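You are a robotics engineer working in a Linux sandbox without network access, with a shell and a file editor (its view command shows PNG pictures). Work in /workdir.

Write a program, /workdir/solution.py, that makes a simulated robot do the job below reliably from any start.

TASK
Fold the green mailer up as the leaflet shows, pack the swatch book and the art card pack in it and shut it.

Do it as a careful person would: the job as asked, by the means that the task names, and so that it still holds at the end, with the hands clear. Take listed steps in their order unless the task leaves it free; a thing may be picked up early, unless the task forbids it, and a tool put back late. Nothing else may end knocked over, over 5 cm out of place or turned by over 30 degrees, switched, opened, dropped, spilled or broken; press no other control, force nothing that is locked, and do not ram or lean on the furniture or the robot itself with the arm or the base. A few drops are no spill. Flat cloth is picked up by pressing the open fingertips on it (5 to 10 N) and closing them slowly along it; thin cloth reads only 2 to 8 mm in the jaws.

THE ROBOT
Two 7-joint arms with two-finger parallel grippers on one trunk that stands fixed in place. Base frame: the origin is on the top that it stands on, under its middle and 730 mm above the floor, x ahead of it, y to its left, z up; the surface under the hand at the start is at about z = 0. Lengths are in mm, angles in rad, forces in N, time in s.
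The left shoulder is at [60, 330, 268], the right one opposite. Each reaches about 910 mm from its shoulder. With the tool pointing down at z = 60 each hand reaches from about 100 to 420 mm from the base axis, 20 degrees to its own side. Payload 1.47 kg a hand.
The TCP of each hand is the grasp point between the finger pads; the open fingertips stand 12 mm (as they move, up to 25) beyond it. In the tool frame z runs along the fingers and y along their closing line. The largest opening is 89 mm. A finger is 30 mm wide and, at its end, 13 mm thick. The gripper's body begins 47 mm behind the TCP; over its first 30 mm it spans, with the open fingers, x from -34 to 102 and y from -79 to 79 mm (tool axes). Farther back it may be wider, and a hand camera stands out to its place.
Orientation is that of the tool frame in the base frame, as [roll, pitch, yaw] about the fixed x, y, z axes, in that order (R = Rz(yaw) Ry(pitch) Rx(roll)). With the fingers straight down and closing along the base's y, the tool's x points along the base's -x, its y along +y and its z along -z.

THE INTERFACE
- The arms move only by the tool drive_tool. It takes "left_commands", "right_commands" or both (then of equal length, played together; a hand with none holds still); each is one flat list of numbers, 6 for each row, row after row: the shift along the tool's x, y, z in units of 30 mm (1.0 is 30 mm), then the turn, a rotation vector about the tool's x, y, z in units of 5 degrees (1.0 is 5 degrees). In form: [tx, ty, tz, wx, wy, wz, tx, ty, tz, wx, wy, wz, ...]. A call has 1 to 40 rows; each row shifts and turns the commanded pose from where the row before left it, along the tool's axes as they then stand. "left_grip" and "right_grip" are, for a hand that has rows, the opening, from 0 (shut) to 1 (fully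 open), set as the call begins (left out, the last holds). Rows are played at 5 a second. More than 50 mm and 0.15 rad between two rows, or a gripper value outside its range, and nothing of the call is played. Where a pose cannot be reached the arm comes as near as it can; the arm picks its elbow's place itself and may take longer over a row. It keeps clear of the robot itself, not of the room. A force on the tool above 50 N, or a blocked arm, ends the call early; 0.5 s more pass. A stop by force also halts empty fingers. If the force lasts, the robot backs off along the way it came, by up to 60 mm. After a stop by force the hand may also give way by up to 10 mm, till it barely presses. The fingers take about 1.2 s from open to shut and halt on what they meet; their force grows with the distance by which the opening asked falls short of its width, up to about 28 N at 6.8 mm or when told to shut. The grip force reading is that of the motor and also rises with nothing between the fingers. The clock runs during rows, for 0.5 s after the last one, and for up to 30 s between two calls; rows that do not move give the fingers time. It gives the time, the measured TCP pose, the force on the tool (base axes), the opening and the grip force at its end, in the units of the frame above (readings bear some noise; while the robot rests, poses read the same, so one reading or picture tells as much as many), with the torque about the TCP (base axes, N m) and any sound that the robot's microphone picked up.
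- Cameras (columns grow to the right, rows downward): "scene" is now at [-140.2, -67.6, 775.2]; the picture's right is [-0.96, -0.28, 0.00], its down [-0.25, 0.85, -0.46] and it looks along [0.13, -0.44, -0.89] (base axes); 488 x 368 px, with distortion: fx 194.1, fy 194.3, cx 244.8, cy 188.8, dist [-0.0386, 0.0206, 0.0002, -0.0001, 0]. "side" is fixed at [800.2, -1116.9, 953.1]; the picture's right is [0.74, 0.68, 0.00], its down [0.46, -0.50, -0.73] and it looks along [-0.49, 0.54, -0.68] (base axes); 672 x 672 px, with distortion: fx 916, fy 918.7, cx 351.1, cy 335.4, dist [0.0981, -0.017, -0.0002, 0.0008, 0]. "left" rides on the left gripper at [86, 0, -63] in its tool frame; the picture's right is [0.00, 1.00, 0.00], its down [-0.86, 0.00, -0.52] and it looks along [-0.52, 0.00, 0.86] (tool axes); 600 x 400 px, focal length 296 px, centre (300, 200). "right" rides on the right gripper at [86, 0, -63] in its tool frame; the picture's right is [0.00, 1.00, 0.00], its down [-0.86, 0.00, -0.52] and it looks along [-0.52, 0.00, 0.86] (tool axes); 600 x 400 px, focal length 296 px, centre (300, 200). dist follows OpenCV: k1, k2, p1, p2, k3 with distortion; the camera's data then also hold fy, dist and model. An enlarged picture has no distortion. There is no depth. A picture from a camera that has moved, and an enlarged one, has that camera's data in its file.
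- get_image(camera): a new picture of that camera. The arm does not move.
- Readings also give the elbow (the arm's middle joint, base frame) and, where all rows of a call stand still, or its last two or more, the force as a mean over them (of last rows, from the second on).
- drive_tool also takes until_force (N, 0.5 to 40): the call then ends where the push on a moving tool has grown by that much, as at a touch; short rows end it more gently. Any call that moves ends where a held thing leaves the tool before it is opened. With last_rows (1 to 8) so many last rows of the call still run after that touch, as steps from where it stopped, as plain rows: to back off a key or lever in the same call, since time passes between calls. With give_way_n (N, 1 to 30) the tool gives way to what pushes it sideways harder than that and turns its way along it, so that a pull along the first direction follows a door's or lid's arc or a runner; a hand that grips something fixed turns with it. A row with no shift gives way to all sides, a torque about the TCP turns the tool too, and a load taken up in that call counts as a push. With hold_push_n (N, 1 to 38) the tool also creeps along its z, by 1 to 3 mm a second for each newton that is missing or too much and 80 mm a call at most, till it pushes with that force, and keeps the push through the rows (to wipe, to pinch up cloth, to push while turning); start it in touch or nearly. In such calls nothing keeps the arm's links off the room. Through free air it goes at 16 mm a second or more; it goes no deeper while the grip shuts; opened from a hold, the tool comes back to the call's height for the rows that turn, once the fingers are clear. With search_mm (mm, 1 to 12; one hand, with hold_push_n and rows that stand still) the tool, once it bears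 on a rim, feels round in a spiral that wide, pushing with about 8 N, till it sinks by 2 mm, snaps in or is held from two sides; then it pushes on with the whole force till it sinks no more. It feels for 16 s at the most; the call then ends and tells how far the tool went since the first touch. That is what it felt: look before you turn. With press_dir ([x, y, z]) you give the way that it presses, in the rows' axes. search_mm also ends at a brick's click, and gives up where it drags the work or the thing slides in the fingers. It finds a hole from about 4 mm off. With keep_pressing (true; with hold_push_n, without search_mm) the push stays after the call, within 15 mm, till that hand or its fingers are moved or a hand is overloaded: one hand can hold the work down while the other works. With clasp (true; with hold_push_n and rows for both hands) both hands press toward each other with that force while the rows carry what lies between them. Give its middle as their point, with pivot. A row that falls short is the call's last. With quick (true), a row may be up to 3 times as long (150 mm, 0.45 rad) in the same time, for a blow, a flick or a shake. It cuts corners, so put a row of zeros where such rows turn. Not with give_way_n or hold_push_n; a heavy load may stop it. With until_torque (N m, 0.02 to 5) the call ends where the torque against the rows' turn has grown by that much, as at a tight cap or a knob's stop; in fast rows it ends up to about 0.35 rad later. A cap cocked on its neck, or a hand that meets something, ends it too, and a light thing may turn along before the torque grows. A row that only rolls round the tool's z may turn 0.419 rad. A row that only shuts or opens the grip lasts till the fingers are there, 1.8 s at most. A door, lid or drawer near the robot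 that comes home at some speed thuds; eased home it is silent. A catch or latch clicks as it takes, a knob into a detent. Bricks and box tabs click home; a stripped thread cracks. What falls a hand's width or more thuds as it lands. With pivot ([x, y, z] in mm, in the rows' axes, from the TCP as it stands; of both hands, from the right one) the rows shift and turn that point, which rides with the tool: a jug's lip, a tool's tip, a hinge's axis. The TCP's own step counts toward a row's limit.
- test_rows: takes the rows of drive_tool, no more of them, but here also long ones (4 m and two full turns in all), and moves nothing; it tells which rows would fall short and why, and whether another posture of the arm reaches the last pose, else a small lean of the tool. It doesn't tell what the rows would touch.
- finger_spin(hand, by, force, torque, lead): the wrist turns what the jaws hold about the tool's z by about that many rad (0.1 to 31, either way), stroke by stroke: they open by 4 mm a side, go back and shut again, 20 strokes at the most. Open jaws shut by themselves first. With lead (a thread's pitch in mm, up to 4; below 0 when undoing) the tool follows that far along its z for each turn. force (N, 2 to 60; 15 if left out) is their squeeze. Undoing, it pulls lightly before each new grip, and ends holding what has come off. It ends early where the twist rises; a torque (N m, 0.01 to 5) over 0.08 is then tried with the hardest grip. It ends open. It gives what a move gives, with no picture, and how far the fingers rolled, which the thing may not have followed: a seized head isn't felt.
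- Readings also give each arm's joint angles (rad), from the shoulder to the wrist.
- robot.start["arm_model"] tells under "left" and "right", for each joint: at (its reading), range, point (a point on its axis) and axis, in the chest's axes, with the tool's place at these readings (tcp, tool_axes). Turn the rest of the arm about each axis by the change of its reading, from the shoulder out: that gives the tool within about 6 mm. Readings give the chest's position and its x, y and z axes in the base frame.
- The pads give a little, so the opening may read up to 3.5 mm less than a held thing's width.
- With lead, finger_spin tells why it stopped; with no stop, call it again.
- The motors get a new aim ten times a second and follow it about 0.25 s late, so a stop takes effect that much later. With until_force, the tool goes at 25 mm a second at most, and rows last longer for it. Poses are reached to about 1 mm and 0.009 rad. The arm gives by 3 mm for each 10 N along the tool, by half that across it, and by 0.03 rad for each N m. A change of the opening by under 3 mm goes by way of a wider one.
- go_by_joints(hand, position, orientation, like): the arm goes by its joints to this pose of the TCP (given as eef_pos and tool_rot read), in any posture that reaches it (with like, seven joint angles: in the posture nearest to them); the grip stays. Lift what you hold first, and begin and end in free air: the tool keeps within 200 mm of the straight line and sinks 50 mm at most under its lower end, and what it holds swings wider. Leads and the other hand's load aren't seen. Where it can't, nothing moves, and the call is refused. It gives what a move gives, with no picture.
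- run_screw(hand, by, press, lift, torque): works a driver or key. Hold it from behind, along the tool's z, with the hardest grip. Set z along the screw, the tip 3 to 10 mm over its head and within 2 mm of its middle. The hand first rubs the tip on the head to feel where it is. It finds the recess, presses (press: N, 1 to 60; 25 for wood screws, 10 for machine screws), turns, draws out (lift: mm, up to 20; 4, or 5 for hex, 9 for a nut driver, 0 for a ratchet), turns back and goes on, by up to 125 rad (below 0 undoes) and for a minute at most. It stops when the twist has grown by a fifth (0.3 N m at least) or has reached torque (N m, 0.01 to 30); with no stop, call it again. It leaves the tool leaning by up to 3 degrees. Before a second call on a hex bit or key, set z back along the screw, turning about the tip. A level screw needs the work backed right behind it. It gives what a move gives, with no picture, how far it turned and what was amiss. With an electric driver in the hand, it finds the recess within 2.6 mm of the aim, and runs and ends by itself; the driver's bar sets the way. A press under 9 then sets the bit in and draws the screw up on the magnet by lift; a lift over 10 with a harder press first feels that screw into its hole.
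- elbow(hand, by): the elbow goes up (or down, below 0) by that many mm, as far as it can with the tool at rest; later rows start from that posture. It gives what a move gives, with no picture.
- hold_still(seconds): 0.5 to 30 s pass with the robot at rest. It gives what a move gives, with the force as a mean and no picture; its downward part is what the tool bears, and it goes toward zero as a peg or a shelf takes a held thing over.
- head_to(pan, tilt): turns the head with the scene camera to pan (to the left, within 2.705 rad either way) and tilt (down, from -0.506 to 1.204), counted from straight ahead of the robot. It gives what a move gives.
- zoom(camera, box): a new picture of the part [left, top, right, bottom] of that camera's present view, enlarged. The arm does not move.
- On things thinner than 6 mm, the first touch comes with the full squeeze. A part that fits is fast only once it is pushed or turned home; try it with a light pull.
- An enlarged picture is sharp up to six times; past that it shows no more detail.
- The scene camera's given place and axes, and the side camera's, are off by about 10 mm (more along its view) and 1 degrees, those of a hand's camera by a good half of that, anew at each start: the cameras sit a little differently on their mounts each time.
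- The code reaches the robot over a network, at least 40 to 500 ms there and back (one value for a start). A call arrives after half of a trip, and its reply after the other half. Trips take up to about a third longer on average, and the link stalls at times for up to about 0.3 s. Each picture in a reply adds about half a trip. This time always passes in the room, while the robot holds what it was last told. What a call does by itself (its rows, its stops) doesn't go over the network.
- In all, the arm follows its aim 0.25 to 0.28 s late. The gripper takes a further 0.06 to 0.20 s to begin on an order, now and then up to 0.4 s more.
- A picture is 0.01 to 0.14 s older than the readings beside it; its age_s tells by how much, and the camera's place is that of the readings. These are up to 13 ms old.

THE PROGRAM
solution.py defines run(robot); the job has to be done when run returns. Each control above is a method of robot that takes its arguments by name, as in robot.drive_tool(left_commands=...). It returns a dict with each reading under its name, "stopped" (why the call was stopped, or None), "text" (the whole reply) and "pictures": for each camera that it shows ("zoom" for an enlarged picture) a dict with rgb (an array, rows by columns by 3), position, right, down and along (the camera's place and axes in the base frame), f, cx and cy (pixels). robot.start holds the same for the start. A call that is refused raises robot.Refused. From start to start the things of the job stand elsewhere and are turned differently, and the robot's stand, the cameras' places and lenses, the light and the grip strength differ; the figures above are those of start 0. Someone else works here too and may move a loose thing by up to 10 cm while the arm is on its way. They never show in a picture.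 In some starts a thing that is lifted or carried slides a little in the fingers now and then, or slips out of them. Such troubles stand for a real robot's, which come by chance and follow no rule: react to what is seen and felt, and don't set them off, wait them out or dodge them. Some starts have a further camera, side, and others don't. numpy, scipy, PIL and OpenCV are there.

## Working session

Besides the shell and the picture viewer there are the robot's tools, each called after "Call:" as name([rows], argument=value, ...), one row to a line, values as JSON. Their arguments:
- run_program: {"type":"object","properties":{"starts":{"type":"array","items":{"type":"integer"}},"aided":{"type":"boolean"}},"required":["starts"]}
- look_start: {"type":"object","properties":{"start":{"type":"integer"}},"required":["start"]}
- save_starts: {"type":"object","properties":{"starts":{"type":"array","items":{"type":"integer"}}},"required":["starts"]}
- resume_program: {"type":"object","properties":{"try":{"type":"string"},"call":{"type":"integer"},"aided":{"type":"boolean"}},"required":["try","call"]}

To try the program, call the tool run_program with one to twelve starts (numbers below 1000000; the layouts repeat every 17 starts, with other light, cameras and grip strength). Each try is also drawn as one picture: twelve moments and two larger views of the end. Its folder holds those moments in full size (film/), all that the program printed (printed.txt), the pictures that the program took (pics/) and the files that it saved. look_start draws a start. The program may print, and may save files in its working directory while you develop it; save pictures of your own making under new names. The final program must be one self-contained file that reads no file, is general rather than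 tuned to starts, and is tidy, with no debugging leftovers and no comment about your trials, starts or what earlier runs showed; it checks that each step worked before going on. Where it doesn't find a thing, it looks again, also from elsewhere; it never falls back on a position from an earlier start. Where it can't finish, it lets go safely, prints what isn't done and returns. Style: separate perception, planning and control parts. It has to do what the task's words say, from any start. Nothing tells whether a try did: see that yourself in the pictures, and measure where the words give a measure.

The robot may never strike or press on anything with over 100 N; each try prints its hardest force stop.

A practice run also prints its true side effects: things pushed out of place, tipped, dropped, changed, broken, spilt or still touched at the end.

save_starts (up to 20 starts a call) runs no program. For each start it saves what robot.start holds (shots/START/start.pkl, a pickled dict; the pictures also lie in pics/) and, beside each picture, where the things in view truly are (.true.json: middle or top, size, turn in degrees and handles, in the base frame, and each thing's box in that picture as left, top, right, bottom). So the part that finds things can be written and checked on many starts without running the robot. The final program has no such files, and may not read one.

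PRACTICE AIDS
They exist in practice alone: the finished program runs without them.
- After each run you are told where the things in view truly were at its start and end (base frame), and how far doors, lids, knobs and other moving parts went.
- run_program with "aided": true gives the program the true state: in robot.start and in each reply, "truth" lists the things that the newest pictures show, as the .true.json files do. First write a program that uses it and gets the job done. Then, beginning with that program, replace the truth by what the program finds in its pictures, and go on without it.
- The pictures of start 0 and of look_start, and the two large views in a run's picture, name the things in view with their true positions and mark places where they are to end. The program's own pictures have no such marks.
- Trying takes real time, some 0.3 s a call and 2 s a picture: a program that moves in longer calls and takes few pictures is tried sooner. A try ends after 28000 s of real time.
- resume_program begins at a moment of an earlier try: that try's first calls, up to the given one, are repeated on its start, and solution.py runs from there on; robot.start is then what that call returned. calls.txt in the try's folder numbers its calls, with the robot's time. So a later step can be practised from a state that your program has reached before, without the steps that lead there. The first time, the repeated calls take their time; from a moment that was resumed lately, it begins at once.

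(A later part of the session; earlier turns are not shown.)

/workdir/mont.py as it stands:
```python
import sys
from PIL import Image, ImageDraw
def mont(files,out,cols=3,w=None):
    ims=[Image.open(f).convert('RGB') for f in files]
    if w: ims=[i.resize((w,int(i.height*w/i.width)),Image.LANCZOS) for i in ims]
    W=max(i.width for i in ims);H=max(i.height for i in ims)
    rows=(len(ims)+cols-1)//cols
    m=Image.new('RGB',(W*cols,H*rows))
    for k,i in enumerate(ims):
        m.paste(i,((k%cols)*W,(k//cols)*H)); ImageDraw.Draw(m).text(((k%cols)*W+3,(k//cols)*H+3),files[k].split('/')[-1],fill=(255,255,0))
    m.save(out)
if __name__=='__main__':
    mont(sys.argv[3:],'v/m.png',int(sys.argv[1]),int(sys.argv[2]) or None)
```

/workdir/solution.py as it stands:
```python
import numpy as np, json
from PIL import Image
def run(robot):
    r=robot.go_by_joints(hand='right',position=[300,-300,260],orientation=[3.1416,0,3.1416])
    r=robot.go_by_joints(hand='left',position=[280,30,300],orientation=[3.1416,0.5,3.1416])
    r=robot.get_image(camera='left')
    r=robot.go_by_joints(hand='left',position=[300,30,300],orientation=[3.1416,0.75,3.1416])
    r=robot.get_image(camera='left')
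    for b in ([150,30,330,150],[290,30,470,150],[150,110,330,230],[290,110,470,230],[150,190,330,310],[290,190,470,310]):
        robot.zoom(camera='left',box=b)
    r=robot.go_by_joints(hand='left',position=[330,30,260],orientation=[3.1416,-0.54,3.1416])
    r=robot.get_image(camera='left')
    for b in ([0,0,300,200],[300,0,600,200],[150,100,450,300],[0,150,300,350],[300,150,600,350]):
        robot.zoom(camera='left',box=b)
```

Call:
run_program(starts=[5])

```text
start 5: the program ran to its end; ended at 17 s after 18 calls; force stops 0; side effects: none; picture: runs/003_start5/film.png
truly, at the start (base frame, mm): green mailer middle [178.0, 62.0, 2.0], turned 126.0 degrees; swatch book middle [309.0, 343.0, 9.0], turned -54.0 degrees; green mailer inside top [175.0, 59.0, 3.0], turned 126.0 degrees; art card pack middle [288.0, -306.0, 9.0], turned -143.0 degrees; mailer leaflet middle [491.0, 12.0, 133.0], turned -97.0 degrees; green mailer left inner wall middle [287.0, -89.0, 2.0], turned to 0.0 degrees (shut 90.0, open 0.0); green mailer left front ear middle [309.0, 22.0, 2.0], turned to -0.0 degrees (shut 90.0, open 0.0); green mailer left wall top middle [268.0, -62.0, 2.0], turned to 0.0 degrees (shut 90.0, open 0.0); green mailer left outer wall middle [248.0, -35.0, 2.0], turned to -0.0 degrees (shut 90.0, open 0.0); green mailer front wall middle [246.0, 111.0, 2.0], turned to 0.0 degrees (shut 90.0, open 0.0); green mailer right front ear middle [181.0, 198.0, 2.0], turned to -0.0 degrees (shut 90.0, open 0.0); green mailer left back ear middle [175.0, -75.0, 2.0], turned to 0.0 degrees (shut 90.0, open 0.0); green mailer right outer wall middle [108.0, 158.0, 2.0], turned to -0.0 degrees (shut 90.0, open 0.0); green mailer right wall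 top middle [88.0, 185.0, 2.0], turned to 0.0 degrees (shut 90.0, open 0.0); green mailer right inner wall middle [69.0, 212.0, 2.0], turned to 0.0 degrees (shut 90.0, open 0.0); green mailer left lid wing middle [100.0, -117.0, 2.0], turned to 0.0 degrees (shut 90.0, open 0.0)
truly, at the end (base frame, mm): green mailer middle [178.0, 62.0, 2.0], turned 126.0 degrees; swatch book middle [309.0, 343.0, 9.0], turned -54.0 degrees; green mailer inside top [175.0, 59.0, 3.0], turned 126.0 degrees; art card pack middle [288.0, -306.0, 9.0], turned -143.0 degrees; mailer leaflet middle [491.0, 12.0, 133.0], turned -97.0 degrees; green mailer left front ear middle [309.0, 22.0, 2.0], turned to -0.0 degrees (shut 90.0, open 0.0); green mailer left outer wall middle [248.0, -35.0, 2.0], turned to -0.0 degrees (shut 90.0, open 0.0); green mailer left wall top middle [268.0, -62.0, 2.0], turned to 0.0 degrees (shut 90.0, open 0.0); green mailer front wall middle [246.0, 111.0, 2.0], turned to 0.0 degrees (shut 90.0, open 0.0); green mailer left inner wall middle [287.0, -89.0, 2.0], turned to 0.0 degrees (shut 90.0, open 0.0); green mailer left back ear middle [175.0, -75.0, 2.0], turned to 0.0 degrees (shut 90.0, open 0.0); green mailer back wall middle [109.0, 12.0, 2.0], turned to -0.0 degrees (shut 90.0, open 0.0); green mailer right front ear middle [181.0, 198.0, 2.0], turned to -0.0 degrees (shut 90.0, open 0.0); green mailer right outer wall middle [108.0, 158.0, 2.0], turned to -0.0 degrees (shut 90.0, open 0.0); green mailer left lid wing middle [100.0, -117.0, 2.0], turned to 0.0 degrees (shut 90.0, open 0.0); green mailer right wall top middle [88.0, 185.0, 2.0], turned to 0.0 degrees (shut 90.0, open 0.0)
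truly, parts that move: green mailer left inner wall turns from 90 (shut) to 0 (open) degrees: 0 at the start, 0 to 0 on the way, 0 at the end; green mailer left front ear turns from 90 (shut) to 0 (open) degrees: -0 at the start, -0 to -0 on the way, -0 at the end; green mailer left wall top turns from 90 (shut) to 0 (open) degrees: 0 at the start, 0 to 0 on the way, 0 at the end; green mailer left outer wall turns from 90 (shut) to 0 (open) degrees: -0 at the start, -0 to -0 on the way, -0 at the end; green mailer front wall turns from 90 (shut) to 0 (open) degrees: 0 at the start, 0 to 0 on the way, 0 at the end; green mailer right front ear turns from 90 (shut) to 0 (open) degrees: -0 at the start, -0 to -0 on the way, -0 at the end; green mailer left back ear turns from 90 (shut) to 0 (open) degrees: 0 at the start, 0 to 0 on the way, 0 at the end; green mailer right outer wall turns from 90 (shut) to 0 (open) degrees: -0 at the start, -0 to -0 on the way, -0 at the end
```

```bash
cd /workdir; ls runs/003_start5/pics/*.png | tr '\n' ' '; python3 -c "
from PIL import Image
import glob
fs=sorted(glob.glob('runs/003_start5/pics/*zoom.png'))[:6]
m=Image.new('RGB',(1200,1200))
for k,f in enumerate(fs[::-1]):
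    m.paste(Image.open(f).rotate(180),((k%2)*600,(k//2)*400))
m.save('v/m.png')
"
```

```text
runs/003_start5/pics/000_left.png runs/003_start5/pics/000_right.png runs/003_start5/pics/000_scene.png runs/003_start5/pics/000_side.png runs/003_start5/pics/003_left.png runs/003_start5/pics/006_left.png runs/003_start5/pics/007_zoom.png runs/003_start5/pics/008_zoom.png runs/003_start5/pics/009_zoom.png runs/003_start5/pics/010_zoom.png runs/003_start5/pics/011_zoom.png runs/003_start5/pics/012_zoom.png runs/003_start5/pics/015_left.png runs/003_start5/pics/016_zoom.png runs/003_start5/pics/017_zoom.png runs/003_start5/pics/018_zoom.png runs/003_start5/pics/019_zoom.png runs/003_start5/pics/020_zoom.png 
```

View /workdir/v/m.png

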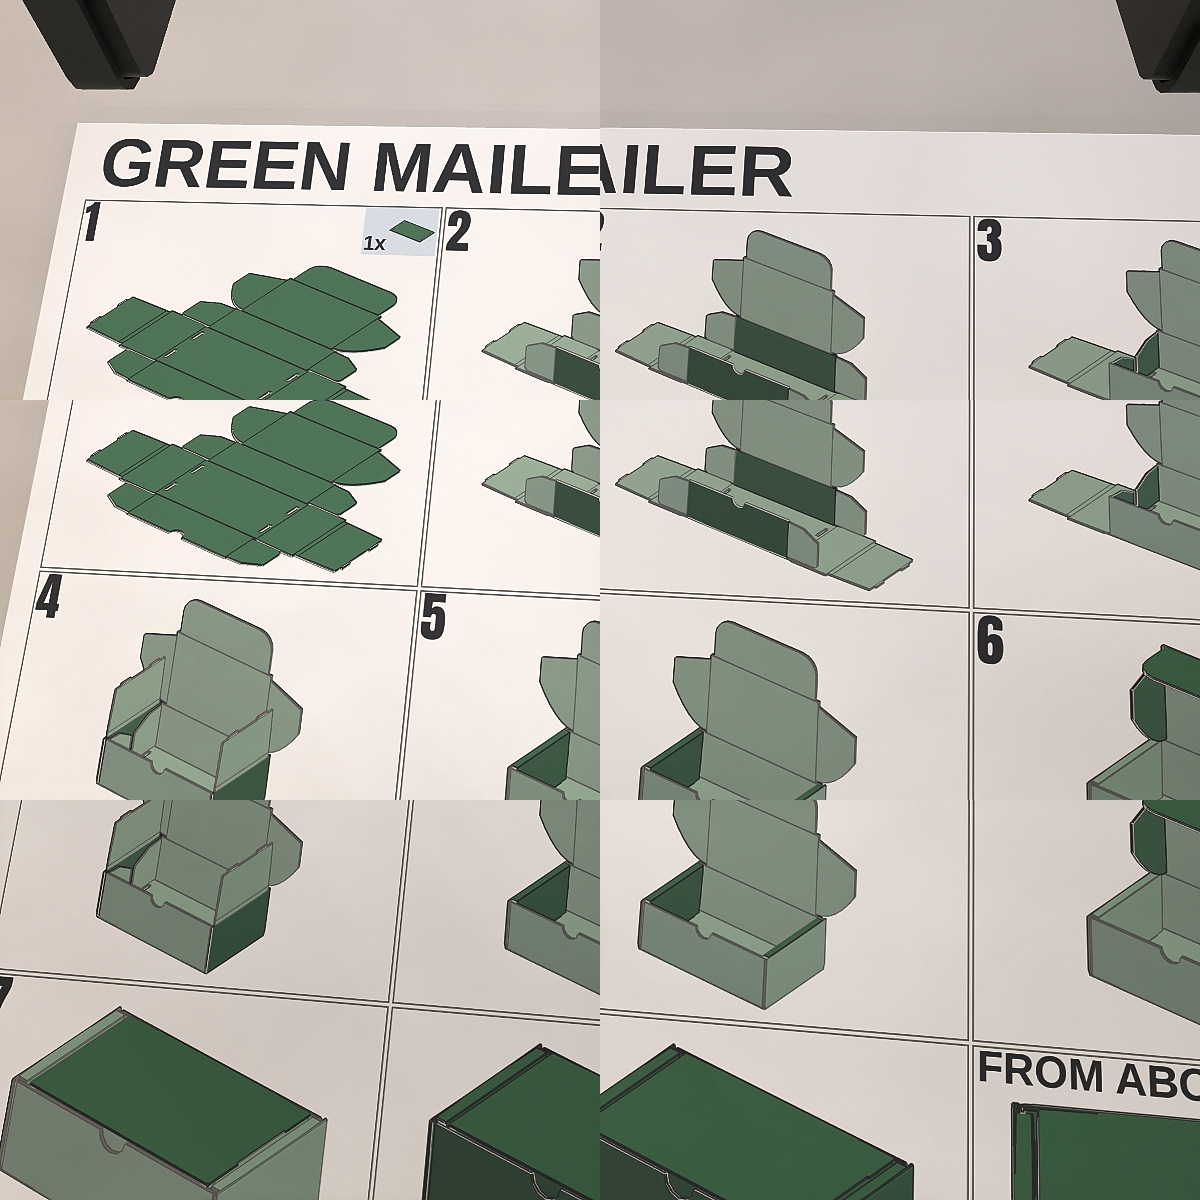

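```bash
cd /workdir; cat > dev.py <<'E'
import numpy as np, json, cv2, glob
from PIL import Image, ImageDraw
def load(f):
    d=json.load(open(f.replace('.png','.json'))); d={k:(np.array(v) if isinstance(v,list) else v) for k,v in d.items()}
    d['rgb']=np.array(Image.open(f).convert('RGB')); return d
def proj(p,P):
    q=np.asarray(P,float)-p['position']
    z=q@p['along']; x=q@p['right']/z; y=q@p['down']/z
    if p.get('dist') is not None:
        k1,k2,p1,p2,k3=p['dist']; r2=x*x+y*y; g=1+k1*r2+k2*r2*r2+k3*r2**3
        x,y=x*g+2*p1*x*y+p2*(r2+2*x*x), y*g+p1*(r2+2*y*y)+2*p2*x*y
    return np.stack([p['f']*x+p['cx'],p.get('fy',p['f'])*y+p['cy']],-1)
def rect(p,c,yaw,ext,s=3,z=3):
    a=np.radians(yaw); ex=np.array([np.cos(a),np.sin(a),0]); ey=np.array([-np.sin(a),np.cos(a),0])
    X,Y=np.meshgrid(np.arange(ext[0],ext[1],1/s),np.arange(ext[3],ext[2],-1/s))
    P=np.array([c[0],c[1],z])+X[...,None]*ex+Y[...,None]*ey
    uv=proj(p,P).astype(np.float32)-0.5
    return cv2.remap(p['rgb'],uv[...,0],uv[...,1],cv2.INTER_CUBIC)
def grid(im,ext,s,step=20):
    im=Image.fromarray(im); d=ImageDraw.Draw(im,'RGBA')
    for x in range(int(np.ceil(ext[0]/step))*step,ext[1],step):
        d.line([((x-ext[0])*s,0),((x-ext[0])*s,im.height)],fill=(255,255,255,50)); d.text(((x-ext[0])*s+2,2),str(x),fill=(255,0,0))
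    for y in range(int(np.ceil(ext[2]/step))*step,ext[3],step):
        d.line([(0,(ext[3]-y)*s),(im.width,(ext[3]-y)*s)],fill=(255,255,255,50)); d.text((2,(ext[3]-y)*s),str(y),fill=(255,0,0))
    return im
E
python3 -c "
from dev import *
ext=(-240,240,-130,280)
p=load('shots/8/pics/000_side.png')
grid(rect(p,(272,-361),93,ext),ext,3).save('v/a.png')
p=load('runs/003_start5/pics/015_left.png')
grid(rect(p,(178,62),126,ext),ext,3).save('v/b.png')
T={}
for s in range(17):
    TT={}
    for f in glob.glob(f'shots/{s}/pics/*.true.json'):
        for t in json.load(open(f))['things']: TT[t['name']]=t
    m=TT['green mailer']; c=np.array(m['centre'])
    ax=[t for t in TT.values() if 'pivot' in t]
    # yaw from inner walls
    a=np.radians(m['yaw'])
    R=np.array([[np.cos(a),np.sin(a),0],[-np.sin(a),np.cos(a),0],[0,0,1]])
    for t in ax:
        T.setdefault(t['name'],[]).append(np.r_[R@(t['centre']-c),R@(t['pivot']-c),R@t['axis'],R@(t['handles'][0]-c) if 'handles' in t else [0,0,0]])
for n,v in sorted(T.items()): print(n[13:].ljust(18),len(v),np.round(np.mean(v,0),1).tolist())
"
```

```text
back wall          7 [0.1, 84.4, 0.0, 0.1, 54.0, 0.0, 1.0, -0.0, 0.0, 0.0, 0.0, 0.0]
front wall         12 [0.1, -84.1, 0.0, 0.0, -53.8, 0.0, -1.0, -0.0, 0.0, 0.0, 0.0, 0.0]
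left back ear      9 [-108.8, 83.3, 0.0, -84.9, 85.3, 0.0, 0.0, 1.0, 0.0, -127.0, 79.4, 0.0]
left front ear     11 [-108.6, -83.2, 0.0, -84.7, -85.3, 0.0, 0.0, 1.0, 0.0, -126.9, -79.1, 0.0]
left inner wall    12 [-186.1, 0.1, 0.0, -156.2, 0.0, 0.0, 0.0, 1.0, 0.0, -208.4, 0.2, 0.0]
left lid wing      7 [-99.1, 168.2, 0.0, -76.8, 166.0, 0.0, 0.0, 1.0, 0.0, -120.7, 179.1, 0.0]
left outer wall    12 [-119.0, -0.1, 0.0, -88.5, 0.2, 0.0, 0.0, 1.0, 0.0, 0.0, 0.0, 0.0]
left wall top      12 [-152.8, -0.0, 0.0, -149.2, -0.1, 0.0, 0.0, 1.0, 0.0, 0.0, 0.0, 0.0]
lid                4 [0.4, 167.4, 0.0, 0.2, 115.2, 0.0, 1.0, -0.0, 0.0, 0.0, 0.0, 0.0]
right back ear     9 [108.3, 83.4, 0.0, 84.7, 85.6, 0.0, 0.0, -1.0, 0.0, 126.8, 79.2, 0.0]
right front ear    15 [108.7, -83.0, 0.0, 84.9, -85.2, 0.0, -0.0, -1.0, 0.0, 127.0, -79.2, 0.0]
right inner wall   15 [186.0, -0.0, 0.0, 156.0, -0.0, 0.0, -0.0, -1.0, 0.0, 208.4, -0.0, 0.0]
right lid wing     3 [99.4, 167.4, 0.0, 77.1, 165.4, 0.0, -0.0, -1.0, 0.0, 121.2, 178.5, 0.0]
right outer wall   13 [119.1, -0.2, 0.0, 88.3, -0.1, 0.0, -0.0, -1.0, 0.0, 0.0, 0.0, 0.0]
right wall top     14 [152.8, 0.1, 0.0, 149.3, -0.1, 0.0, -0.0, -1.0, 0.0, 0.0, 0.0, 0.0]
tuck flap          5 [0.5, 246.8, 0.0, 0.6, 219.5, 0.0, 1.0, -0.0, 0.0, 0.5, 265.6, 0.0]
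```

View /workdir/v/b.png

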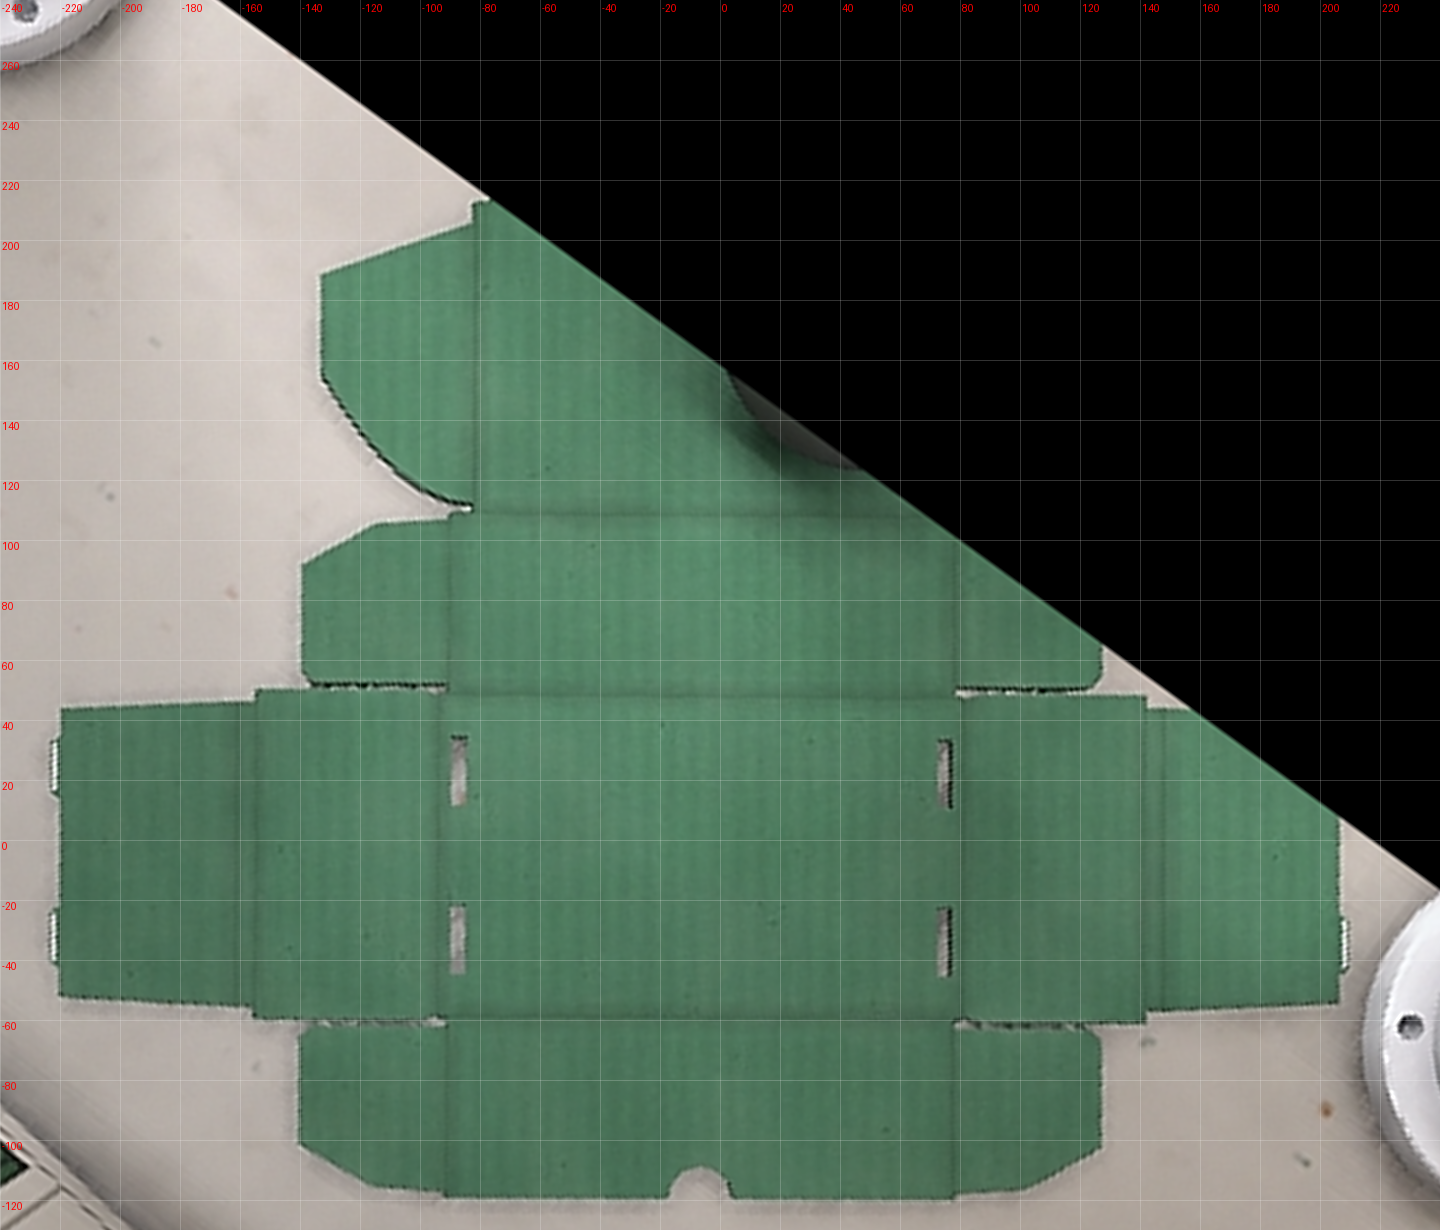

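```bash
cd /workdir
cat > lib0.py <<'E'
import numpy as np
from scipy.spatial.transform import Rotation as Rot
np.set_printoptions(precision=1,suppress=True,linewidth=200)
def unit(v):
    v=np.asarray(v,float); return v/np.linalg.norm(v)
def T(R,p):
    M=np.eye(4); M[:3,:3]=R; M[:3,3]=p; return M
def rotv(v): return Rot.from_rotvec(v).as_matrix()
def axes(z,y):
    z=unit(z); y=unit(np.asarray(y,float)-z*np.dot(y,z)); return np.column_stack([np.cross(y,z),y,z])
class Bot:
    def __init__(s,robot):
        s.r=robot; s.last=robot.start; s.cmd={h:s.pose(h) for h in('left','right')}; s.truth={}; s.take(robot.start)
    def take(s,r):
        if 'left_eef_pos' in r: s.last=r
        for t in r.get('truth',[]) or []: s.truth[t['name'].replace('green mailer ','')]=t
        return r
    def pose(s,h): return T(Rot.from_euler('xyz',s.last[h+'_tool_rot']).as_matrix(),s.last[h+'_eef_pos'])
    def F(s,h): return np.array(s.last[h+'_ft_force'])
    def rows(s,A,way,step,ang):
        out=[]
        for B in way:
            w=Rot.from_matrix(A[:3,:3].T@B[:3,:3]).as_rotvec(); d=B[:3,3]-A[:3,3]
            n=max(1,int(np.ceil(max(np.linalg.norm(d)/step,np.linalg.norm(w)/ang)-1e-6)))
            R=A[:3,:3]
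            for i in range(n):
                out.append(np.r_[R.T@d/n/30,np.degrees(w)/n/5]); R=R@rotv(w/n)
            A=B
        return out
    def move(s,h,way,step=30,ang=0.12,grip=None,still=0,meas=False,**kw):
        if isinstance(way,np.ndarray): way=[way]
        rows=s.rows(s.pose(h) if meas else s.cmd[h],way,step,ang)+[np.zeros(6)]*still
        for i in range(0,len(rows),40):
            a={h+'_commands':[float(x) for x in np.concatenate(rows[i:i+40])]}
            if grip is not None: a[h+'_grip']=grip
            r=s.take(s.r.drive_tool(**a,**kw))
            if r['stopped']: break
        s.cmd[h]=way[-1].copy() if not r['stopped'] and 'hold_push_n' not in kw else s.pose(h)
        return r
    def jump(s,h,P,like=None):
        kw={} if like is None else {'like':like}
        r=s.take(s.r.go_by_joints(hand=h,position=P[:3,3].tolist(),orientation=Rot.from_matrix(P[:3,:3]).as_euler('xyz').tolist(),**kw)); s.cmd[h]=P.copy(); return r
    def look(s,c='side'):
        s.truth={}; r=s.take(s.r.get_image(camera=c)); return r
    def angles(s):
        return ' '.join(f"{''.join(w[0] for w in n.split())}={t['now']:.0f}" for n,t in sorted(s.truth.items()) if 'now' in t)+(' M=%s %s tilt %s'%(s.truth['green mailer']['centre'],s.truth['green mailer']['yaw'],s.truth['green mailer']['tilt']) if 'green mailer' in s.truth else '')
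    def say(s,h,tag=''):
        print(tag,h,'p',s.pose(h)[:3,3],'F',s.F(h),'w',s.last[h+'_width'],'stop',s.last['stopped'],'t',s.last['time_s'])
def frame(t):
    return T(rotv([0,0,np.radians(t['yaw'])]),[t['centre'][0],t['centre'][1],0])
E
cat > exp.py <<'E'
def run(robot):
    b=Bot(robot)
    M=frame(b.truth['green mailer'])
    D=axes([0,0,-1],[0,1,0])
    b.move('right',T(D,[300,-330,250]),grip=0)
    r=b.move('left',T(D,[265,-9,60]),grip=0); print(r['text'],list(r),list(r['pictures']))
    r=b.move('left',T(D,[265,-9,15]),step=3,until_force=3); print(r['text'])
    r=b.move('left',b.cmd['left'],still=8,hold_push_n=8); b.say('left','push')
    P=b.pose('left'); P[1,3]+=0; P[0,3]+=20
    r=b.move('left',P,step=3,hold_push_n=8); b.say('left','drag'); print(r['text'])
    b.look(); print(b.angles())
    P=b.pose('left'); P[0,3]-=20
    r=b.move('left',P,step=3,hold_push_n=8); b.say('left','drag')
    b.look(); print(b.angles())
    r=b.move('left',b.cmd['left'],still=4,hold_push_n=12,keep_pressing=True); b.say('left','keep')
    M=frame(b.truth['green mailer'])
    # right hand outside the left inner wall
    R=axes([0,0,-1],[1,0,0])
    R=axes([0,0,-1],[0,1,0])
    b.move('right',M@T(M[:3,:3].T@R,[-240,0,50]))
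    b.move('right',M@T(M[:3,:3].T@R,[-240,0,10]),step=3,until_force=2); b.say('right','table')
    r=b.move('right',b.cmd['right'],still=3,meas=True); b.say('right','table')
    z=b.pose('right')[2,3]
    b.move('right',M@T(M[:3,:3].T@R,[-240,0,z+1]),still=3);b.say('right','up')
    b.move('right',M@T(M[:3,:3].T@R,[-215,0,z+1]),step=2,until_force=3);b.say('right','edge')
    b.move('right',b.cmd['right'],still=3);b.say('right','edge')
    b.look(); print(b.angles())
    b.look('right')
    P=b.cmd['right'].copy()
    for k in range(6):
        P=P.copy(); P[2,3]+=3; P[1,3]+=0.3*k
        b.move('right',P,step=1.5,still=2);b.say('right','lift')
        b.look(); print(b.angles())
E
cat lib0.py exp.py > solution.py
```

```text
(no output)
```

Call:
run_program(starts=[6], aided=true)

```text
start 6: the program ran to its end; ended at 56 s after 30 calls; force stops 0; side effects: mailer is still touched; picture: runs/004_start6/film.png
truly, at the start (base frame, mm): green mailer middle [265.0, -9.0, 2.0], turned 92.0 degrees; swatch book middle [246.0, -392.0, 9.0], turned 88.0 degrees; green mailer inside top [261.0, -9.0, 3.0], turned 92.0 degrees; art card pack middle [262.0, 266.0, 9.0], turned 38.0 degrees; green mailer right front ear middle [344.0, 104.0, 2.0], turned to -0.0 degrees (shut 90.0, open 0.0); green mailer front wall middle [349.0, -5.0, 2.0], turned to -0.0 degrees (shut 90.0, open 0.0); green mailer right outer wall middle [260.0, 110.0, 2.0], turned to -0.0 degrees (shut 90.0, open 0.0); green mailer right wall top middle [259.0, 144.0, 2.0], turned to 0.0 degrees (shut 90.0, open 0.0); green mailer right inner wall middle [257.0, 177.0, 2.0], turned to 0.0 degrees (shut 90.0, open 0.0); green mailer left front ear middle [353.0, -114.0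, 2.0], turned to -0.0 degrees (shut 90.0, open 0.0); green mailer left inner wall middle [273.0, -195.0, 2.0], turned to 0.0 degrees (shut 90.0, open 0.0); green mailer right back ear middle [178.0, 96.0, 2.0], turned to 0.0 degrees (shut 90.0, open 0.0); green mailer left wall top middle [272.0, -161.0, 2.0], turned to 0.0 degrees (shut 90.0, open 0.0); green mailer back wall middle [181.0, -12.0, 2.0], turned to -0.0 degrees (shut 90.0, open 0.0); green mailer left outer wall middle [271.0, -128.0, 2.0], turned to -0.0 degrees (shut 90.0, open 0.0); green mailer left back ear middle [187.0, -121.0, 2.0], turned to 0.0 degrees (shut 90.0, open 0.0)
truly, at the end (base frame, mm): green mailer middle [268.0, -11.0, 2.0], turned 93.0 degrees; swatch book middle [246.0, -392.0, 9.0], turned 88.0 degrees; green mailer inside top [264.0, -12.0, 3.0], turned 93.0 degrees; art card pack middle [262.0, 266.0, 9.0], turned 38.0 degrees; green mailer left inner wall middle [276.0, -197.0, 3.0], turned to 0.1 degrees (shut 90.0, open 0.0); green mailer left wall top middle [274.0, -164.0, 2.0], turned to 0.3 degrees (shut 90.0, open 0.0); green mailer back wall middle [183.0, -15.0, 2.0], turned to 0.0 degrees (shut 90.0, open 0.0); green mailer front wall middle [352.0, -8.0, 2.0], turned to 0.0 degrees (shut 90.0, open 0.0); green mailer left outer wall middle [273.0, -130.0, 2.0], turned to 0.8 degrees (shut 90.0, open 0.0); green mailer right outer wall middle [262.0, 107.0, 2.0], turned to 0.0 degrees (shut 90.0, open 0.0); green mailer right back ear middle [180.0, 93.0, 2.0], turned to 0.0 degrees (shut 90.0, open 0.0); green mailer right front ear middle [346.0, 101.0, 2.0], turned to 0.0 degrees (shut 90.0, open 0.0); green mailer left back ear middle [189.0, -124.0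, 2.0], turned to 0.0 degrees (shut 90.0, open 0.0); green mailer left front ear middle [356.0, -116.0, 2.0], turned to 0.0 degrees (shut 90.0, open 0.0); green mailer right wall top middle [261.0, 141.0, 2.0], turned to -0.0 degrees (shut 90.0, open 0.0); green mailer lid middle [100.0, -19.0, 2.0], turned to -0.0 degrees (shut 90.0, open 0.0)
truly, parts that move: green mailer right front ear turns from 90 (shut) to 0 (open) degrees: -0 at the start, -0 to -0 on the way, 0 at the end; green mailer front wall turns from 90 (shut) to 0 (open) degrees: -0 at the start, -0 to -0 on the way, 0 at the end; green mailer right outer wall turns from 90 (shut) to 0 (open) degrees: -0 at the start, -0 to -0 on the way, 0 at the end; green mailer right wall top turns from 90 (shut) to 0 (open) degrees: 0 at the start, 0 to 0 on the way, -0 at the end; green mailer right inner wall turns from 90 (shut) to 0 (open) degrees: 0 at the start, 0 to 0 on the way, -0 at the end; green mailer left front ear turns from 90 (shut) to 0 (open) degrees: -0 at the start, -0 to -0 on the way, 0 at the end; green mailer left inner wall turns from 90 (shut) to 0 (open) degrees: 0 at the start, 0 to 0.1 on the way, 0.1 at the end; green mailer right back ear turns from 90 (shut) to 0 (open) degrees: 0 at the start, 0 to 0 on the way, 0 at the end
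turn about the tool's z of: [1.047, -5.934]
chest position: [0.0, 0.1, 268.0]
chest axes: [[1.0, 0.0, 0.0001], [0.0, 1.0, 0.0], [-0.0001, 0.0, 1.0]]
head pan, tilt: [-0.209, 1.152]
hardest press of base, trunk or arm so far: 66 N
stops so far: 1
bw=-0 fw=0 lbe=0 lfe=0 liw=-0 low=0 lwt=-0 l=0 rbe=0 rfe=0 row=0 rwt=-0 M=[276.0, -10.0, 2.0] 93.0 tilt 0
drag left p [267.6 -10.6  27.3] F [4.2 1.  7.4] w 0.0 stop None t 15.8
bw=0 fw=0 lbe=0 lfe=0 low=0 lwt=-0 l=0 rbe=0 rfe=0 riw=-0 row=0 rwt=-0 M=[268.0, -11.0, 2.0] 93.0 tilt 0
keep left p [267.5 -10.6  27.2] F [ 3.   2.5 12.4] w 0.0 stop None t 18.0
table right p [ 281.8 -251.5   24.4] F [-1.   0.3  1.3] w 0.0 stop stopped in row 28 (right hand): the force on the tool changed by as much as was asked; the commanded pose now lies on the row's line, as far along as the tool got t 35.5
table right p [ 282.1 -251.6   24.4] F [0.  0.  1.3] w 0.0 stop None t 37.1
up right p [ 280.3 -251.1   24.4] F [ 0.3 -0.3 -0.4] w 0.0 stop None t 38.6
edge right p [ 280.4 -236.6   25.5] F [ 1.1 -1.5  0.1] w 0.0 stop stopped in row 10 (right hand): the force on the tool changed by as much as was asked; the commanded pose now lies on the row's line, as far along as the tool got t 41.3
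edge right p [ 280.2 -237.1   25. ] F [ 1.  -3.3  0.8] w 0.0 stop None t 42.9
bw=0 fw=0 lbe=0 lfe=0 liw=-0 low=0 lwt=-0 l=-0 rbe=0 rfe=0 row=0 rwt=-0 M=[268.0, -11.0, 2.0] 93.0 tilt 0
lift right p [ 280.3 -237.5   27.7] F [-0.2 -1.6 -0.8] w 0.0 stop None t 45.2
bw=0 fw=0 lbe=0 lfe=0 liw=0 low=1 lwt=0 l=-0 rbe=0 rfe=0 row=0 rwt=-0 M=[268.0, -11.0, 2.0] 93.0 tilt 0
lift right p [ 280.5 -237.6   31.3] F [ 0.5 -0.7  0.3] w 0.0 stop None t 47.3
bw=0 fw=0 lbe=0 lfe=0 liw=0 low=1 lwt=0 l=-0 rbe=0 rfe=0 row=0 rwt=-0 M=[268.0, -11.0, 2.0] 93.0 tilt 0
lift right p [ 280.5 -236.7   34.3] F [-0.3  0.4 -0.6] w 0.0 stop None t 49.5
bw=0 fw=0 lbe=0 lfe=0 liw=0 low=1 lwt=0 l=-0 rbe=0 rfe=0 row=0 rwt=-0 M=[268.0, -11.0, 2.0] 93.0 tilt 0
lift right p [ 279.6 -236.3   37.4] F [-1.2  1.1 -0.6] w 0.0 stop None t 51.6
bw=0 fw=0 lbe=0 lfe=0 liw=0 low=1 lwt=0 l=-0 rbe=0 rfe=0 row=0 rwt=-0 M=[268.0, -11.0, 2.0] 93.0 tilt 0
lift right p [ 280.7 -235.7   40.7] F [-0.1 -0.5  0.3] w 0.0 stop None t 53.7
bw=0 fw=0 lbe=0 lfe=0 liw=0 low=1 lwt=0 l=-0 rbe=0 rfe=0 row=0 rwt=-0 M=[268.0, -11.0, 2.0] 93.0 tilt 0
lift right p [ 281.4 -233.1   43.5] F [0.3 0.  0.6] w 0.0 stop None t 55.8
bw=0 fw=0 lbe=0 lfe=0 liw=0 low=1 lwt=0 l=-0 rbe=0 rfe=0 row=0 rwt=-0 M=[268.0, -11.0, 2.0] 93.0 tilt 0
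```

```bash
cd /workdir; grep -v -e joint -e elbow -e chest -e 'head pan' -e '^right_' runs/004_start6/printed.txt | head -60; cat runs/004_start6/calls.txt | head -12; ls runs/004_start6/pics/*.png | tr '\n' ' '
```

```text
time_s: 5.3
left_eef_pos: [264.9, -9.7, 59.0]
left_tool_rot: [-3.14, 0.002, -3.141]
left_ft_force: [-0.7, 0.4, 0.0]
left_moment: [0.01, 0.02, -0.01]
left_width: 0.0
left_finger_force: 22.5
hardest press of base, trunk or arm so far: 66 N
time_s: 8.6
left_eef_pos: [265.3, -10.1, 27.4]
left_tool_rot: [-3.138, 0.002, -3.141]
left_ft_force: [0.0, -0.2, 1.8]
left_moment: [0.02, 0.01, 0.01]
left_width: 0.0
left_finger_force: 22.2
hardest press of base, trunk or arm so far: 66 N
stops so far: 1
stopped in row 13 (left hand): the force on the tool changed by as much as was asked; the commanded pose now lies on the row's line, as far along as the tool got
push left p [265.4 -10.3  27.2] F [-1.4  3.3  8.2] w 0.0 stop None t 11.2
drag left p [285.2 -10.6  27.3] F [-4.   0.9  9.1] w 0.0 stop None t 13.3
time_s: 13.3
left_eef_pos: [285.2, -10.6, 27.3]
left_tool_rot: [-3.138, 0.0, -3.141]
left_ft_force: [-4.0, 0.9, 9.1]
left_moment: [0.04, 0.1, 0.01]
left_width: 0.0
left_finger_force: 21.8
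hardest press of base, trunk or arm so far: 66 N
stops so far: 1
bw=-0 fw=0 lbe=0 lfe=0 liw=-0 low=0 lwt=-0 l=0 rbe=0 rfe=0 row=0 rwt=-0 M=[276.0, -10.0, 2.0] 93.0 tilt 0
drag left p [267.6 -10.6  27.3] F [4.2 1.  7.4] w 0.0 stop None t 15.8
bw=0 fw=0 lbe=0 lfe=0 low=0 lwt=-0 l=0 rbe=0 rfe=0 riw=-0 row=0 rwt=-0 M=[268.0, -11.0, 2.0] 93.0 tilt 0
keep left p [267.5 -10.6  27.2] F [ 3.   2.5 12.4] w 0.0 stop None t 18.0
table right p [ 281.8 -251.5   24.4] F [-1.   0.3  1.3] w 0.0 stop stopped in row 28 (right hand): the force on the tool changed by as much as was asked; the commanded pose now lies on the row's line, as far along as the tool got t 35.5
table right p [ 282.1 -251.6   24.4] F [0.  0.  1.3] w 0.0 stop None t 37.1
up right p [ 280.3 -251.1   24.4] F [ 0.3 -0.3 -0.4] w 0.0 stop None t 38.6
edge right p [ 280.4 -236.6   25.5] F [ 1.1 -1.5  0.1] w 0.0 stop stopped in row 10 (right hand): the force on the tool changed by as much as was asked; the commanded pose now lies on the row's line, as far along as the tool got t 41.3
edge right p [ 280.2 -237.1   25. ] F [ 1.  -3.3  0.8] w 0.0 stop None t 42.9
bw=0 fw=0 lbe=0 lfe=0 liw=-0 low=0 lwt=-0 l=-0 rbe=0 rfe=0 row=0 rwt=-0 M=[268.0, -11.0, 2.0] 93.0 tilt 0
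lift right p [ 280.3 -237.5   27.7] F [-0.2 -1.6 -0.8] w 0.0 stop None t 45.2
bw=0 fw=0 lbe=0 lfe=0 liw=0 low=1 lwt=0 l=-0 rbe=0 rfe=0 row=0 rwt=-0 M=[268.0, -11.0, 2.0] 93.0 tilt 0
lift right p [ 280.5 -237.6   31.3] F [ 0.5 -0.7  0.3] w 0.0 stop None t 47.3
bw=0 fw=0 lbe=0 lfe=0 liw=0 low=1 lwt=0 l=-0 rbe=0 rfe=0 row=0 rwt=-0 M=[268.0, -11.0, 2.0] 93.0 tilt 0
lift right p [ 280.5 -236.7   34.3] F [-0.3  0.4 -0.6] w 0.0 stop None t 49.5
bw=0 fw=0 lbe=0 lfe=0 liw=0 low=1 lwt=0 l=-0 rbe=0 rfe=0 row=0 rwt=-0 M=[268.0, -11.0, 2.0] 93.0 tilt 0
lift right p [ 279.6 -236.3   37.4] F [-1.2  1.1 -0.6] w 0.0 stop None t 51.6
bw=0 fw=0 lbe=0 lfe=0 liw=0 low=1 lwt=0 l=-0 rbe=0 rfe=0 row=0 rwt=-0 M=[268.0, -11.0, 2.0] 93.0 tilt 0
lift right p [ 280.7 -235.7   40.7] F [-0.1 -0.5  0.3] w 0.0 stop None t 53.7
bw=0 fw=0 lbe=0 lfe=0 liw=0 low=1 lwt=0 l=-0 rbe=0 rfe=0 row=0 rwt=-0 M=[268.0, -11.0, 2.0] 93.0 tilt 0
lift right p [ 281.4 -233.1   43.5] F [0.3 0.  0.6] w 0.0 stop None t 55.8
bw=0 fw=0 lbe=0 lfe=0 liw=0 low=1 lwt=0 l=-0 rbe=0 rfe=0 row=0 rwt=-0 M=[268.0, -11.0, 2.0] 93.0 tilt 0
1 2.6 s drive_tool
2 5.3 s drive_tool
3 8.6 s drive_tool
4 11.2 s drive_tool
5 13.3 s drive_tool
6 13.5 s get_image
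7 15.8 s drive_tool
8 16.0 s get_image
9 18.0 s drive_tool
10 20.4 s drive_tool
11 29.1 s drive_tool
12 35.5 s drive_tool
runs/004_start6/pics/000_left.png runs/004_start6/pics/000_right.png runs/004_start6/pics/000_scene.png runs/004_start6/pics/000_side.png runs/004_start6/pics/008_side.png runs/004_start6/pics/010_side.png runs/004_start6/pics/023_side.png runs/004_start6/pics/024_right.png runs/004_start6/pics/026_side.png runs/004_start6/pics/029_side.png runs/004_start6/pics/031_side.png runs/004_start6/pics/033_side.png runs/004_start6/pics/036_side.png runs/004_start6/pics/038_side.png 
```

```bash
cd /workdir; cat > exp.py <<'E'
def hp(r):
    print([ (k,v) for k,v in r.items() if 'hardest' in k or 'stops' in k], r['time_s'])
def run(robot):
    b=Bot(robot)
    D=axes([0,0,-1],[0,1,0])
    hp(b.take(robot.hold_still(seconds=2)))
    hp(b.move('right',T(D,[300,-330,250]),grip=0))
    hp(b.move('left',T(D,[330,60,200]),grip=1))
    r=b.move('left',T(D,[265,-9,60]),grip=0); hp(r); print(list(r))
    hp(b.move('left',T(D,[380,100,200]),grip=1))
    # right camera looks along +y at the left fingers
    a=np.arctan2(0.5176,0.8556)
    Rc=axes([0,1,0],[1,0,0])@rotv([0,a,0])
    print(Rc, Rc@[-0.52,0,0.86])
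    if Rc[2,0]<0: Rc=axes([0,1,0],[-1,0,0])@rotv([0,a,0])
    print(Rc, Rc@[-0.52,0,0.86])
    cam=np.array([380,-200,200.])
    hp(b.jump('right',T(Rc,cam-Rc@[86,0,-63])))
    for yaw in (90,0):
        R=rotv([0,0,np.radians(yaw)])@D
        b.move('left',T(R,[380,100,200]))
        for g in (1,0.3,0):
            b.move('left',b.cmd['left'],grip=g,still=8); b.say('left'); print(b.last['left_tool_rot'])
            robot.zoom(camera='right',box=[180,110,420,270])
        b.look('right')
E
cat lib0.py exp.py > solution.py
```

```text
(no output)
```

Call:
run_program(starts=[6])

```text
start 6: the program crashed; ended at 11 s after 6 calls; force stops 0; side effects: none; picture: runs/005_start6/film.png
truly, at the start (base frame, mm): green mailer middle [265.0, -9.0, 2.0], turned 92.0 degrees; swatch book middle [246.0, -392.0, 9.0], turned 88.0 degrees; green mailer inside top [261.0, -9.0, 3.0], turned 92.0 degrees; art card pack middle [262.0, 266.0, 9.0], turned 38.0 degrees; green mailer right front ear middle [344.0, 104.0, 2.0], turned to -0.0 degrees (shut 90.0, open 0.0); green mailer front wall middle [349.0, -5.0, 2.0], turned to -0.0 degrees (shut 90.0, open 0.0); green mailer right outer wall middle [260.0, 110.0, 2.0], turned to -0.0 degrees (shut 90.0, open 0.0); green mailer right wall top middle [259.0, 144.0, 2.0], turned to 0.0 degrees (shut 90.0, open 0.0); green mailer right inner wall middle [257.0, 177.0, 2.0], turned to 0.0 degrees (shut 90.0, open 0.0); green mailer left front ear middle [353.0, -114.0, 2.0], turned to -0.0 degrees (shut 90.0, open 0.0); green mailer left inner wall middle [273.0, -195.0, 2.0], turned to 0.0 degrees (shut 90.0, open 0.0); green mailer right back ear middle [178.0, 96.0, 2.0], turned to 0.0 degrees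 (shut 90.0, open 0.0); green mailer left wall top middle [272.0, -161.0, 2.0], turned to 0.0 degrees (shut 90.0, open 0.0); green mailer back wall middle [181.0, -12.0, 2.0], turned to -0.0 degrees (shut 90.0, open 0.0); green mailer left outer wall middle [271.0, -128.0, 2.0], turned to -0.0 degrees (shut 90.0, open 0.0); green mailer left back ear middle [187.0, -121.0, 2.0], turned to 0.0 degrees (shut 90.0, open 0.0)
truly, at the end (base frame, mm): green mailer middle [265.0, -9.0, 2.0], turned 92.0 degrees; swatch book middle [246.0, -392.0, 9.0], turned 88.0 degrees; green mailer inside top [261.0, -9.0, 3.0], turned 92.0 degrees; art card pack middle [262.0, 266.0, 9.0], turned 38.0 degrees; green mailer right front ear middle [344.0, 104.0, 2.0], turned to -0.0 degrees (shut 90.0, open 0.0); green mailer front wall middle [349.0, -5.0, 2.0], turned to -0.0 degrees (shut 90.0, open 0.0); green mailer right outer wall middle [260.0, 110.0, 2.0], turned to -0.0 degrees (shut 90.0, open 0.0); green mailer right wall top middle [259.0, 144.0, 2.0], turned to 0.0 degrees (shut 90.0, open 0.0); green mailer right inner wall middle [257.0, 177.0, 2.0], turned to 0.0 degrees (shut 90.0, open 0.0); green mailer right back ear middle [178.0, 96.0, 2.0], turned to 0.0 degrees (shut 90.0, open 0.0); green mailer left front ear middle [353.0, -114.0, 2.0], turned to -0.0 degrees (shut 90.0, open 0.0); green mailer back wall middle [181.0, -12.0, 2.0], turned to -0.0 degrees (shut 90.0, open 0.0); green mailer left inner wall middle [273.0, -195.0, 2.0], turned to 0.0 degrees (shut 90.0, open 0.0); green mailer left outer wall middle [271.0, -128.0, 2.0], turned to -0.0 degrees (shut 90.0, open 0.0); green mailer left wall top middle [272.0, -161.0, 2.0], turned to 0.0 degrees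 (shut 90.0, open 0.0); green mailer right lid wing middle [93.0, 83.0, 2.0], turned to 0.0 degrees (shut 90.0, open 0.0)
truly, parts that move: green mailer right front ear turns from 90 (shut) to 0 (open) degrees: -0 at the start, -0 to -0 on the way, -0 at the end; green mailer front wall turns from 90 (shut) to 0 (open) degrees: -0 at the start, -0 to -0 on the way, -0 at the end; green mailer right outer wall turns from 90 (shut) to 0 (open) degrees: -0 at the start, -0 to -0 on the way, -0 at the end; green mailer right wall top turns from 90 (shut) to 0 (open) degrees: 0 at the start, 0 to 0 on the way, 0 at the end; green mailer right inner wall turns from 90 (shut) to 0 (open) degrees: 0 at the start, 0 to 0 on the way, 0 at the end; green mailer left front ear turns from 90 (shut) to 0 (open) degrees: -0 at the start, -0 to -0 on the way, -0 at the end; green mailer left inner wall turns from 90 (shut) to 0 (open) degrees: 0 at the start, 0 to 0 on the way, 0 at the end; green mailer right back ear turns from 90 (shut) to 0 (open) degrees: 0 at the start, 0 to 0 on the way, 0 at the end
[] 2.8
[('hardest press of base, trunk or arm so far', '58 N'), ('stops so far', 1)] 5.0
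[('hardest press of base, trunk or arm so far', '58 N'), ('stops so far', 1)] 6.6
[('hardest press of base, trunk or arm so far', '58 N'), ('stops so far', 1)] 8.5
['stopped', 'text', 'time_s', 'left_eef_pos', 'left_tool_rot', 'left_ft_force', 'left_moment', 'left_width', 'left_finger_force', 'left_joint angles', 'left_elbow', 'right_eef_pos', 'right_tool_rot', 'right_ft_force', 'right_moment', 'right_width', 'right_finger_force', 'right_joint angles', 'right_elbow', "left joints allow a turn about the tool's z of", 'chest position', 'chest axes', 'head pan, tilt', 'hardest press of base, trunk or arm so far', 'stops so far', 'pictures']
[('hardest press of base, trunk or arm so far', '58 N'), ('stops so far', 1)] 10.9
[[ 0.   1.   0. ]
 [-0.5  0.   0.9]
 [ 0.9  0.   0.5]] [0. 1. 0.]
[[ 0.   1.   0. ]
 [-0.5  0.   0.9]
 [ 0.9  0.   0.5]] [0. 1. 0.]
Traceback (most recent call last):
  File "solution.py", line 68, in run
    hp(b.jump('right',T(Rc,cam-Rc@[86,0,-63])))
       ~~~~~~^^^^^^^^^^^^^^^^^^^^^^^^^^^^^^^^^
  File "solution.py", line 42, in jump
    r=s.take(s.r.go_by_joints(hand=h,position=P[:3,3].tolist(),orientation=Rot.from_matrix(P[:3,:3]).as_euler('xyz').tolist(),**kw)); s.cmd[h]=P.copy(); return r
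             ~~~~~~~~~~~~~~~~^^^^^^^^^^^^^^^^^^^^^^^^^^^^^^^^^^^^^^^^^^^^^^^^^^^^^^^^^^^^^^^^^^^^^^^^^^^^^^^^^^^^^^^^^^^^^^^^^^^^^^
Refused: it found no way there; nothing moved
```

```bash
cd /workdir; cat > exp.py <<'E'
def hp(r):
    print([ (k,v) for k,v in r.items() if 'hardest' in k or 'stops' in k], r['time_s'],r['stopped'])
def run(robot):
    b=Bot(robot)
    D=axes([0,0,-1],[0,1,0])
    print(robot.start['right_joint angles'])
    hp(b.move('left',T(D,[380,100,300]),grip=0))
    for k in range(1,5):
        r=b.move('right',T(D,np.array([391,-246,330])+k/4*np.array([-91,-84,-80]))); hp(r); print(r['right_eef_pos'],r['right_joint angles'],r['right_elbow'])
    b.look('side'); b.look('scene')
    hp(b.move('right',T(D,[450,-250,250])))
    hp(b.move('left',T(D,[450,100,200]),grip=1))
    a=np.arctan2(0.5176,0.8556)
    Rc=axes([0,1,0],[-1,0,0])@rotv([0,a,0])
    print(Rc, Rc@[-0.52,0,0.86])
    cam=np.array([450,-100,190.])
    Rc=axes([0,1,0],[1,0,0])@rotv([0,a,0])
    for R in (axes([0,1,0],[0,0,1]),axes([0,1,0],[0,0,-1]),axes([0,1,0],[-1,0,0]),axes([0,1,0],[1,0,0])):
        Rc=R@rotv([0,a,0])
        try:
            hp(b.jump('right',T(Rc,cam-Rc@[86,0,-63]))); print(Rc); break
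        except robot.Refused as e: print(e)
    for yaw in (90,0):
        R=rotv([0,0,np.radians(yaw)])@D
        b.move('left',T(R,[450,100,200]))
        for g in (1,0.3,0):
            b.move('left',b.cmd['left'],grip=g,still=8); b.say('left'); print(b.last['left_tool_rot'])
            robot.zoom(camera='right',box=[150,100,450,300])
        b.look('right')
E
cat lib0.py exp.py > solution.py
```

```text
(no output)
```

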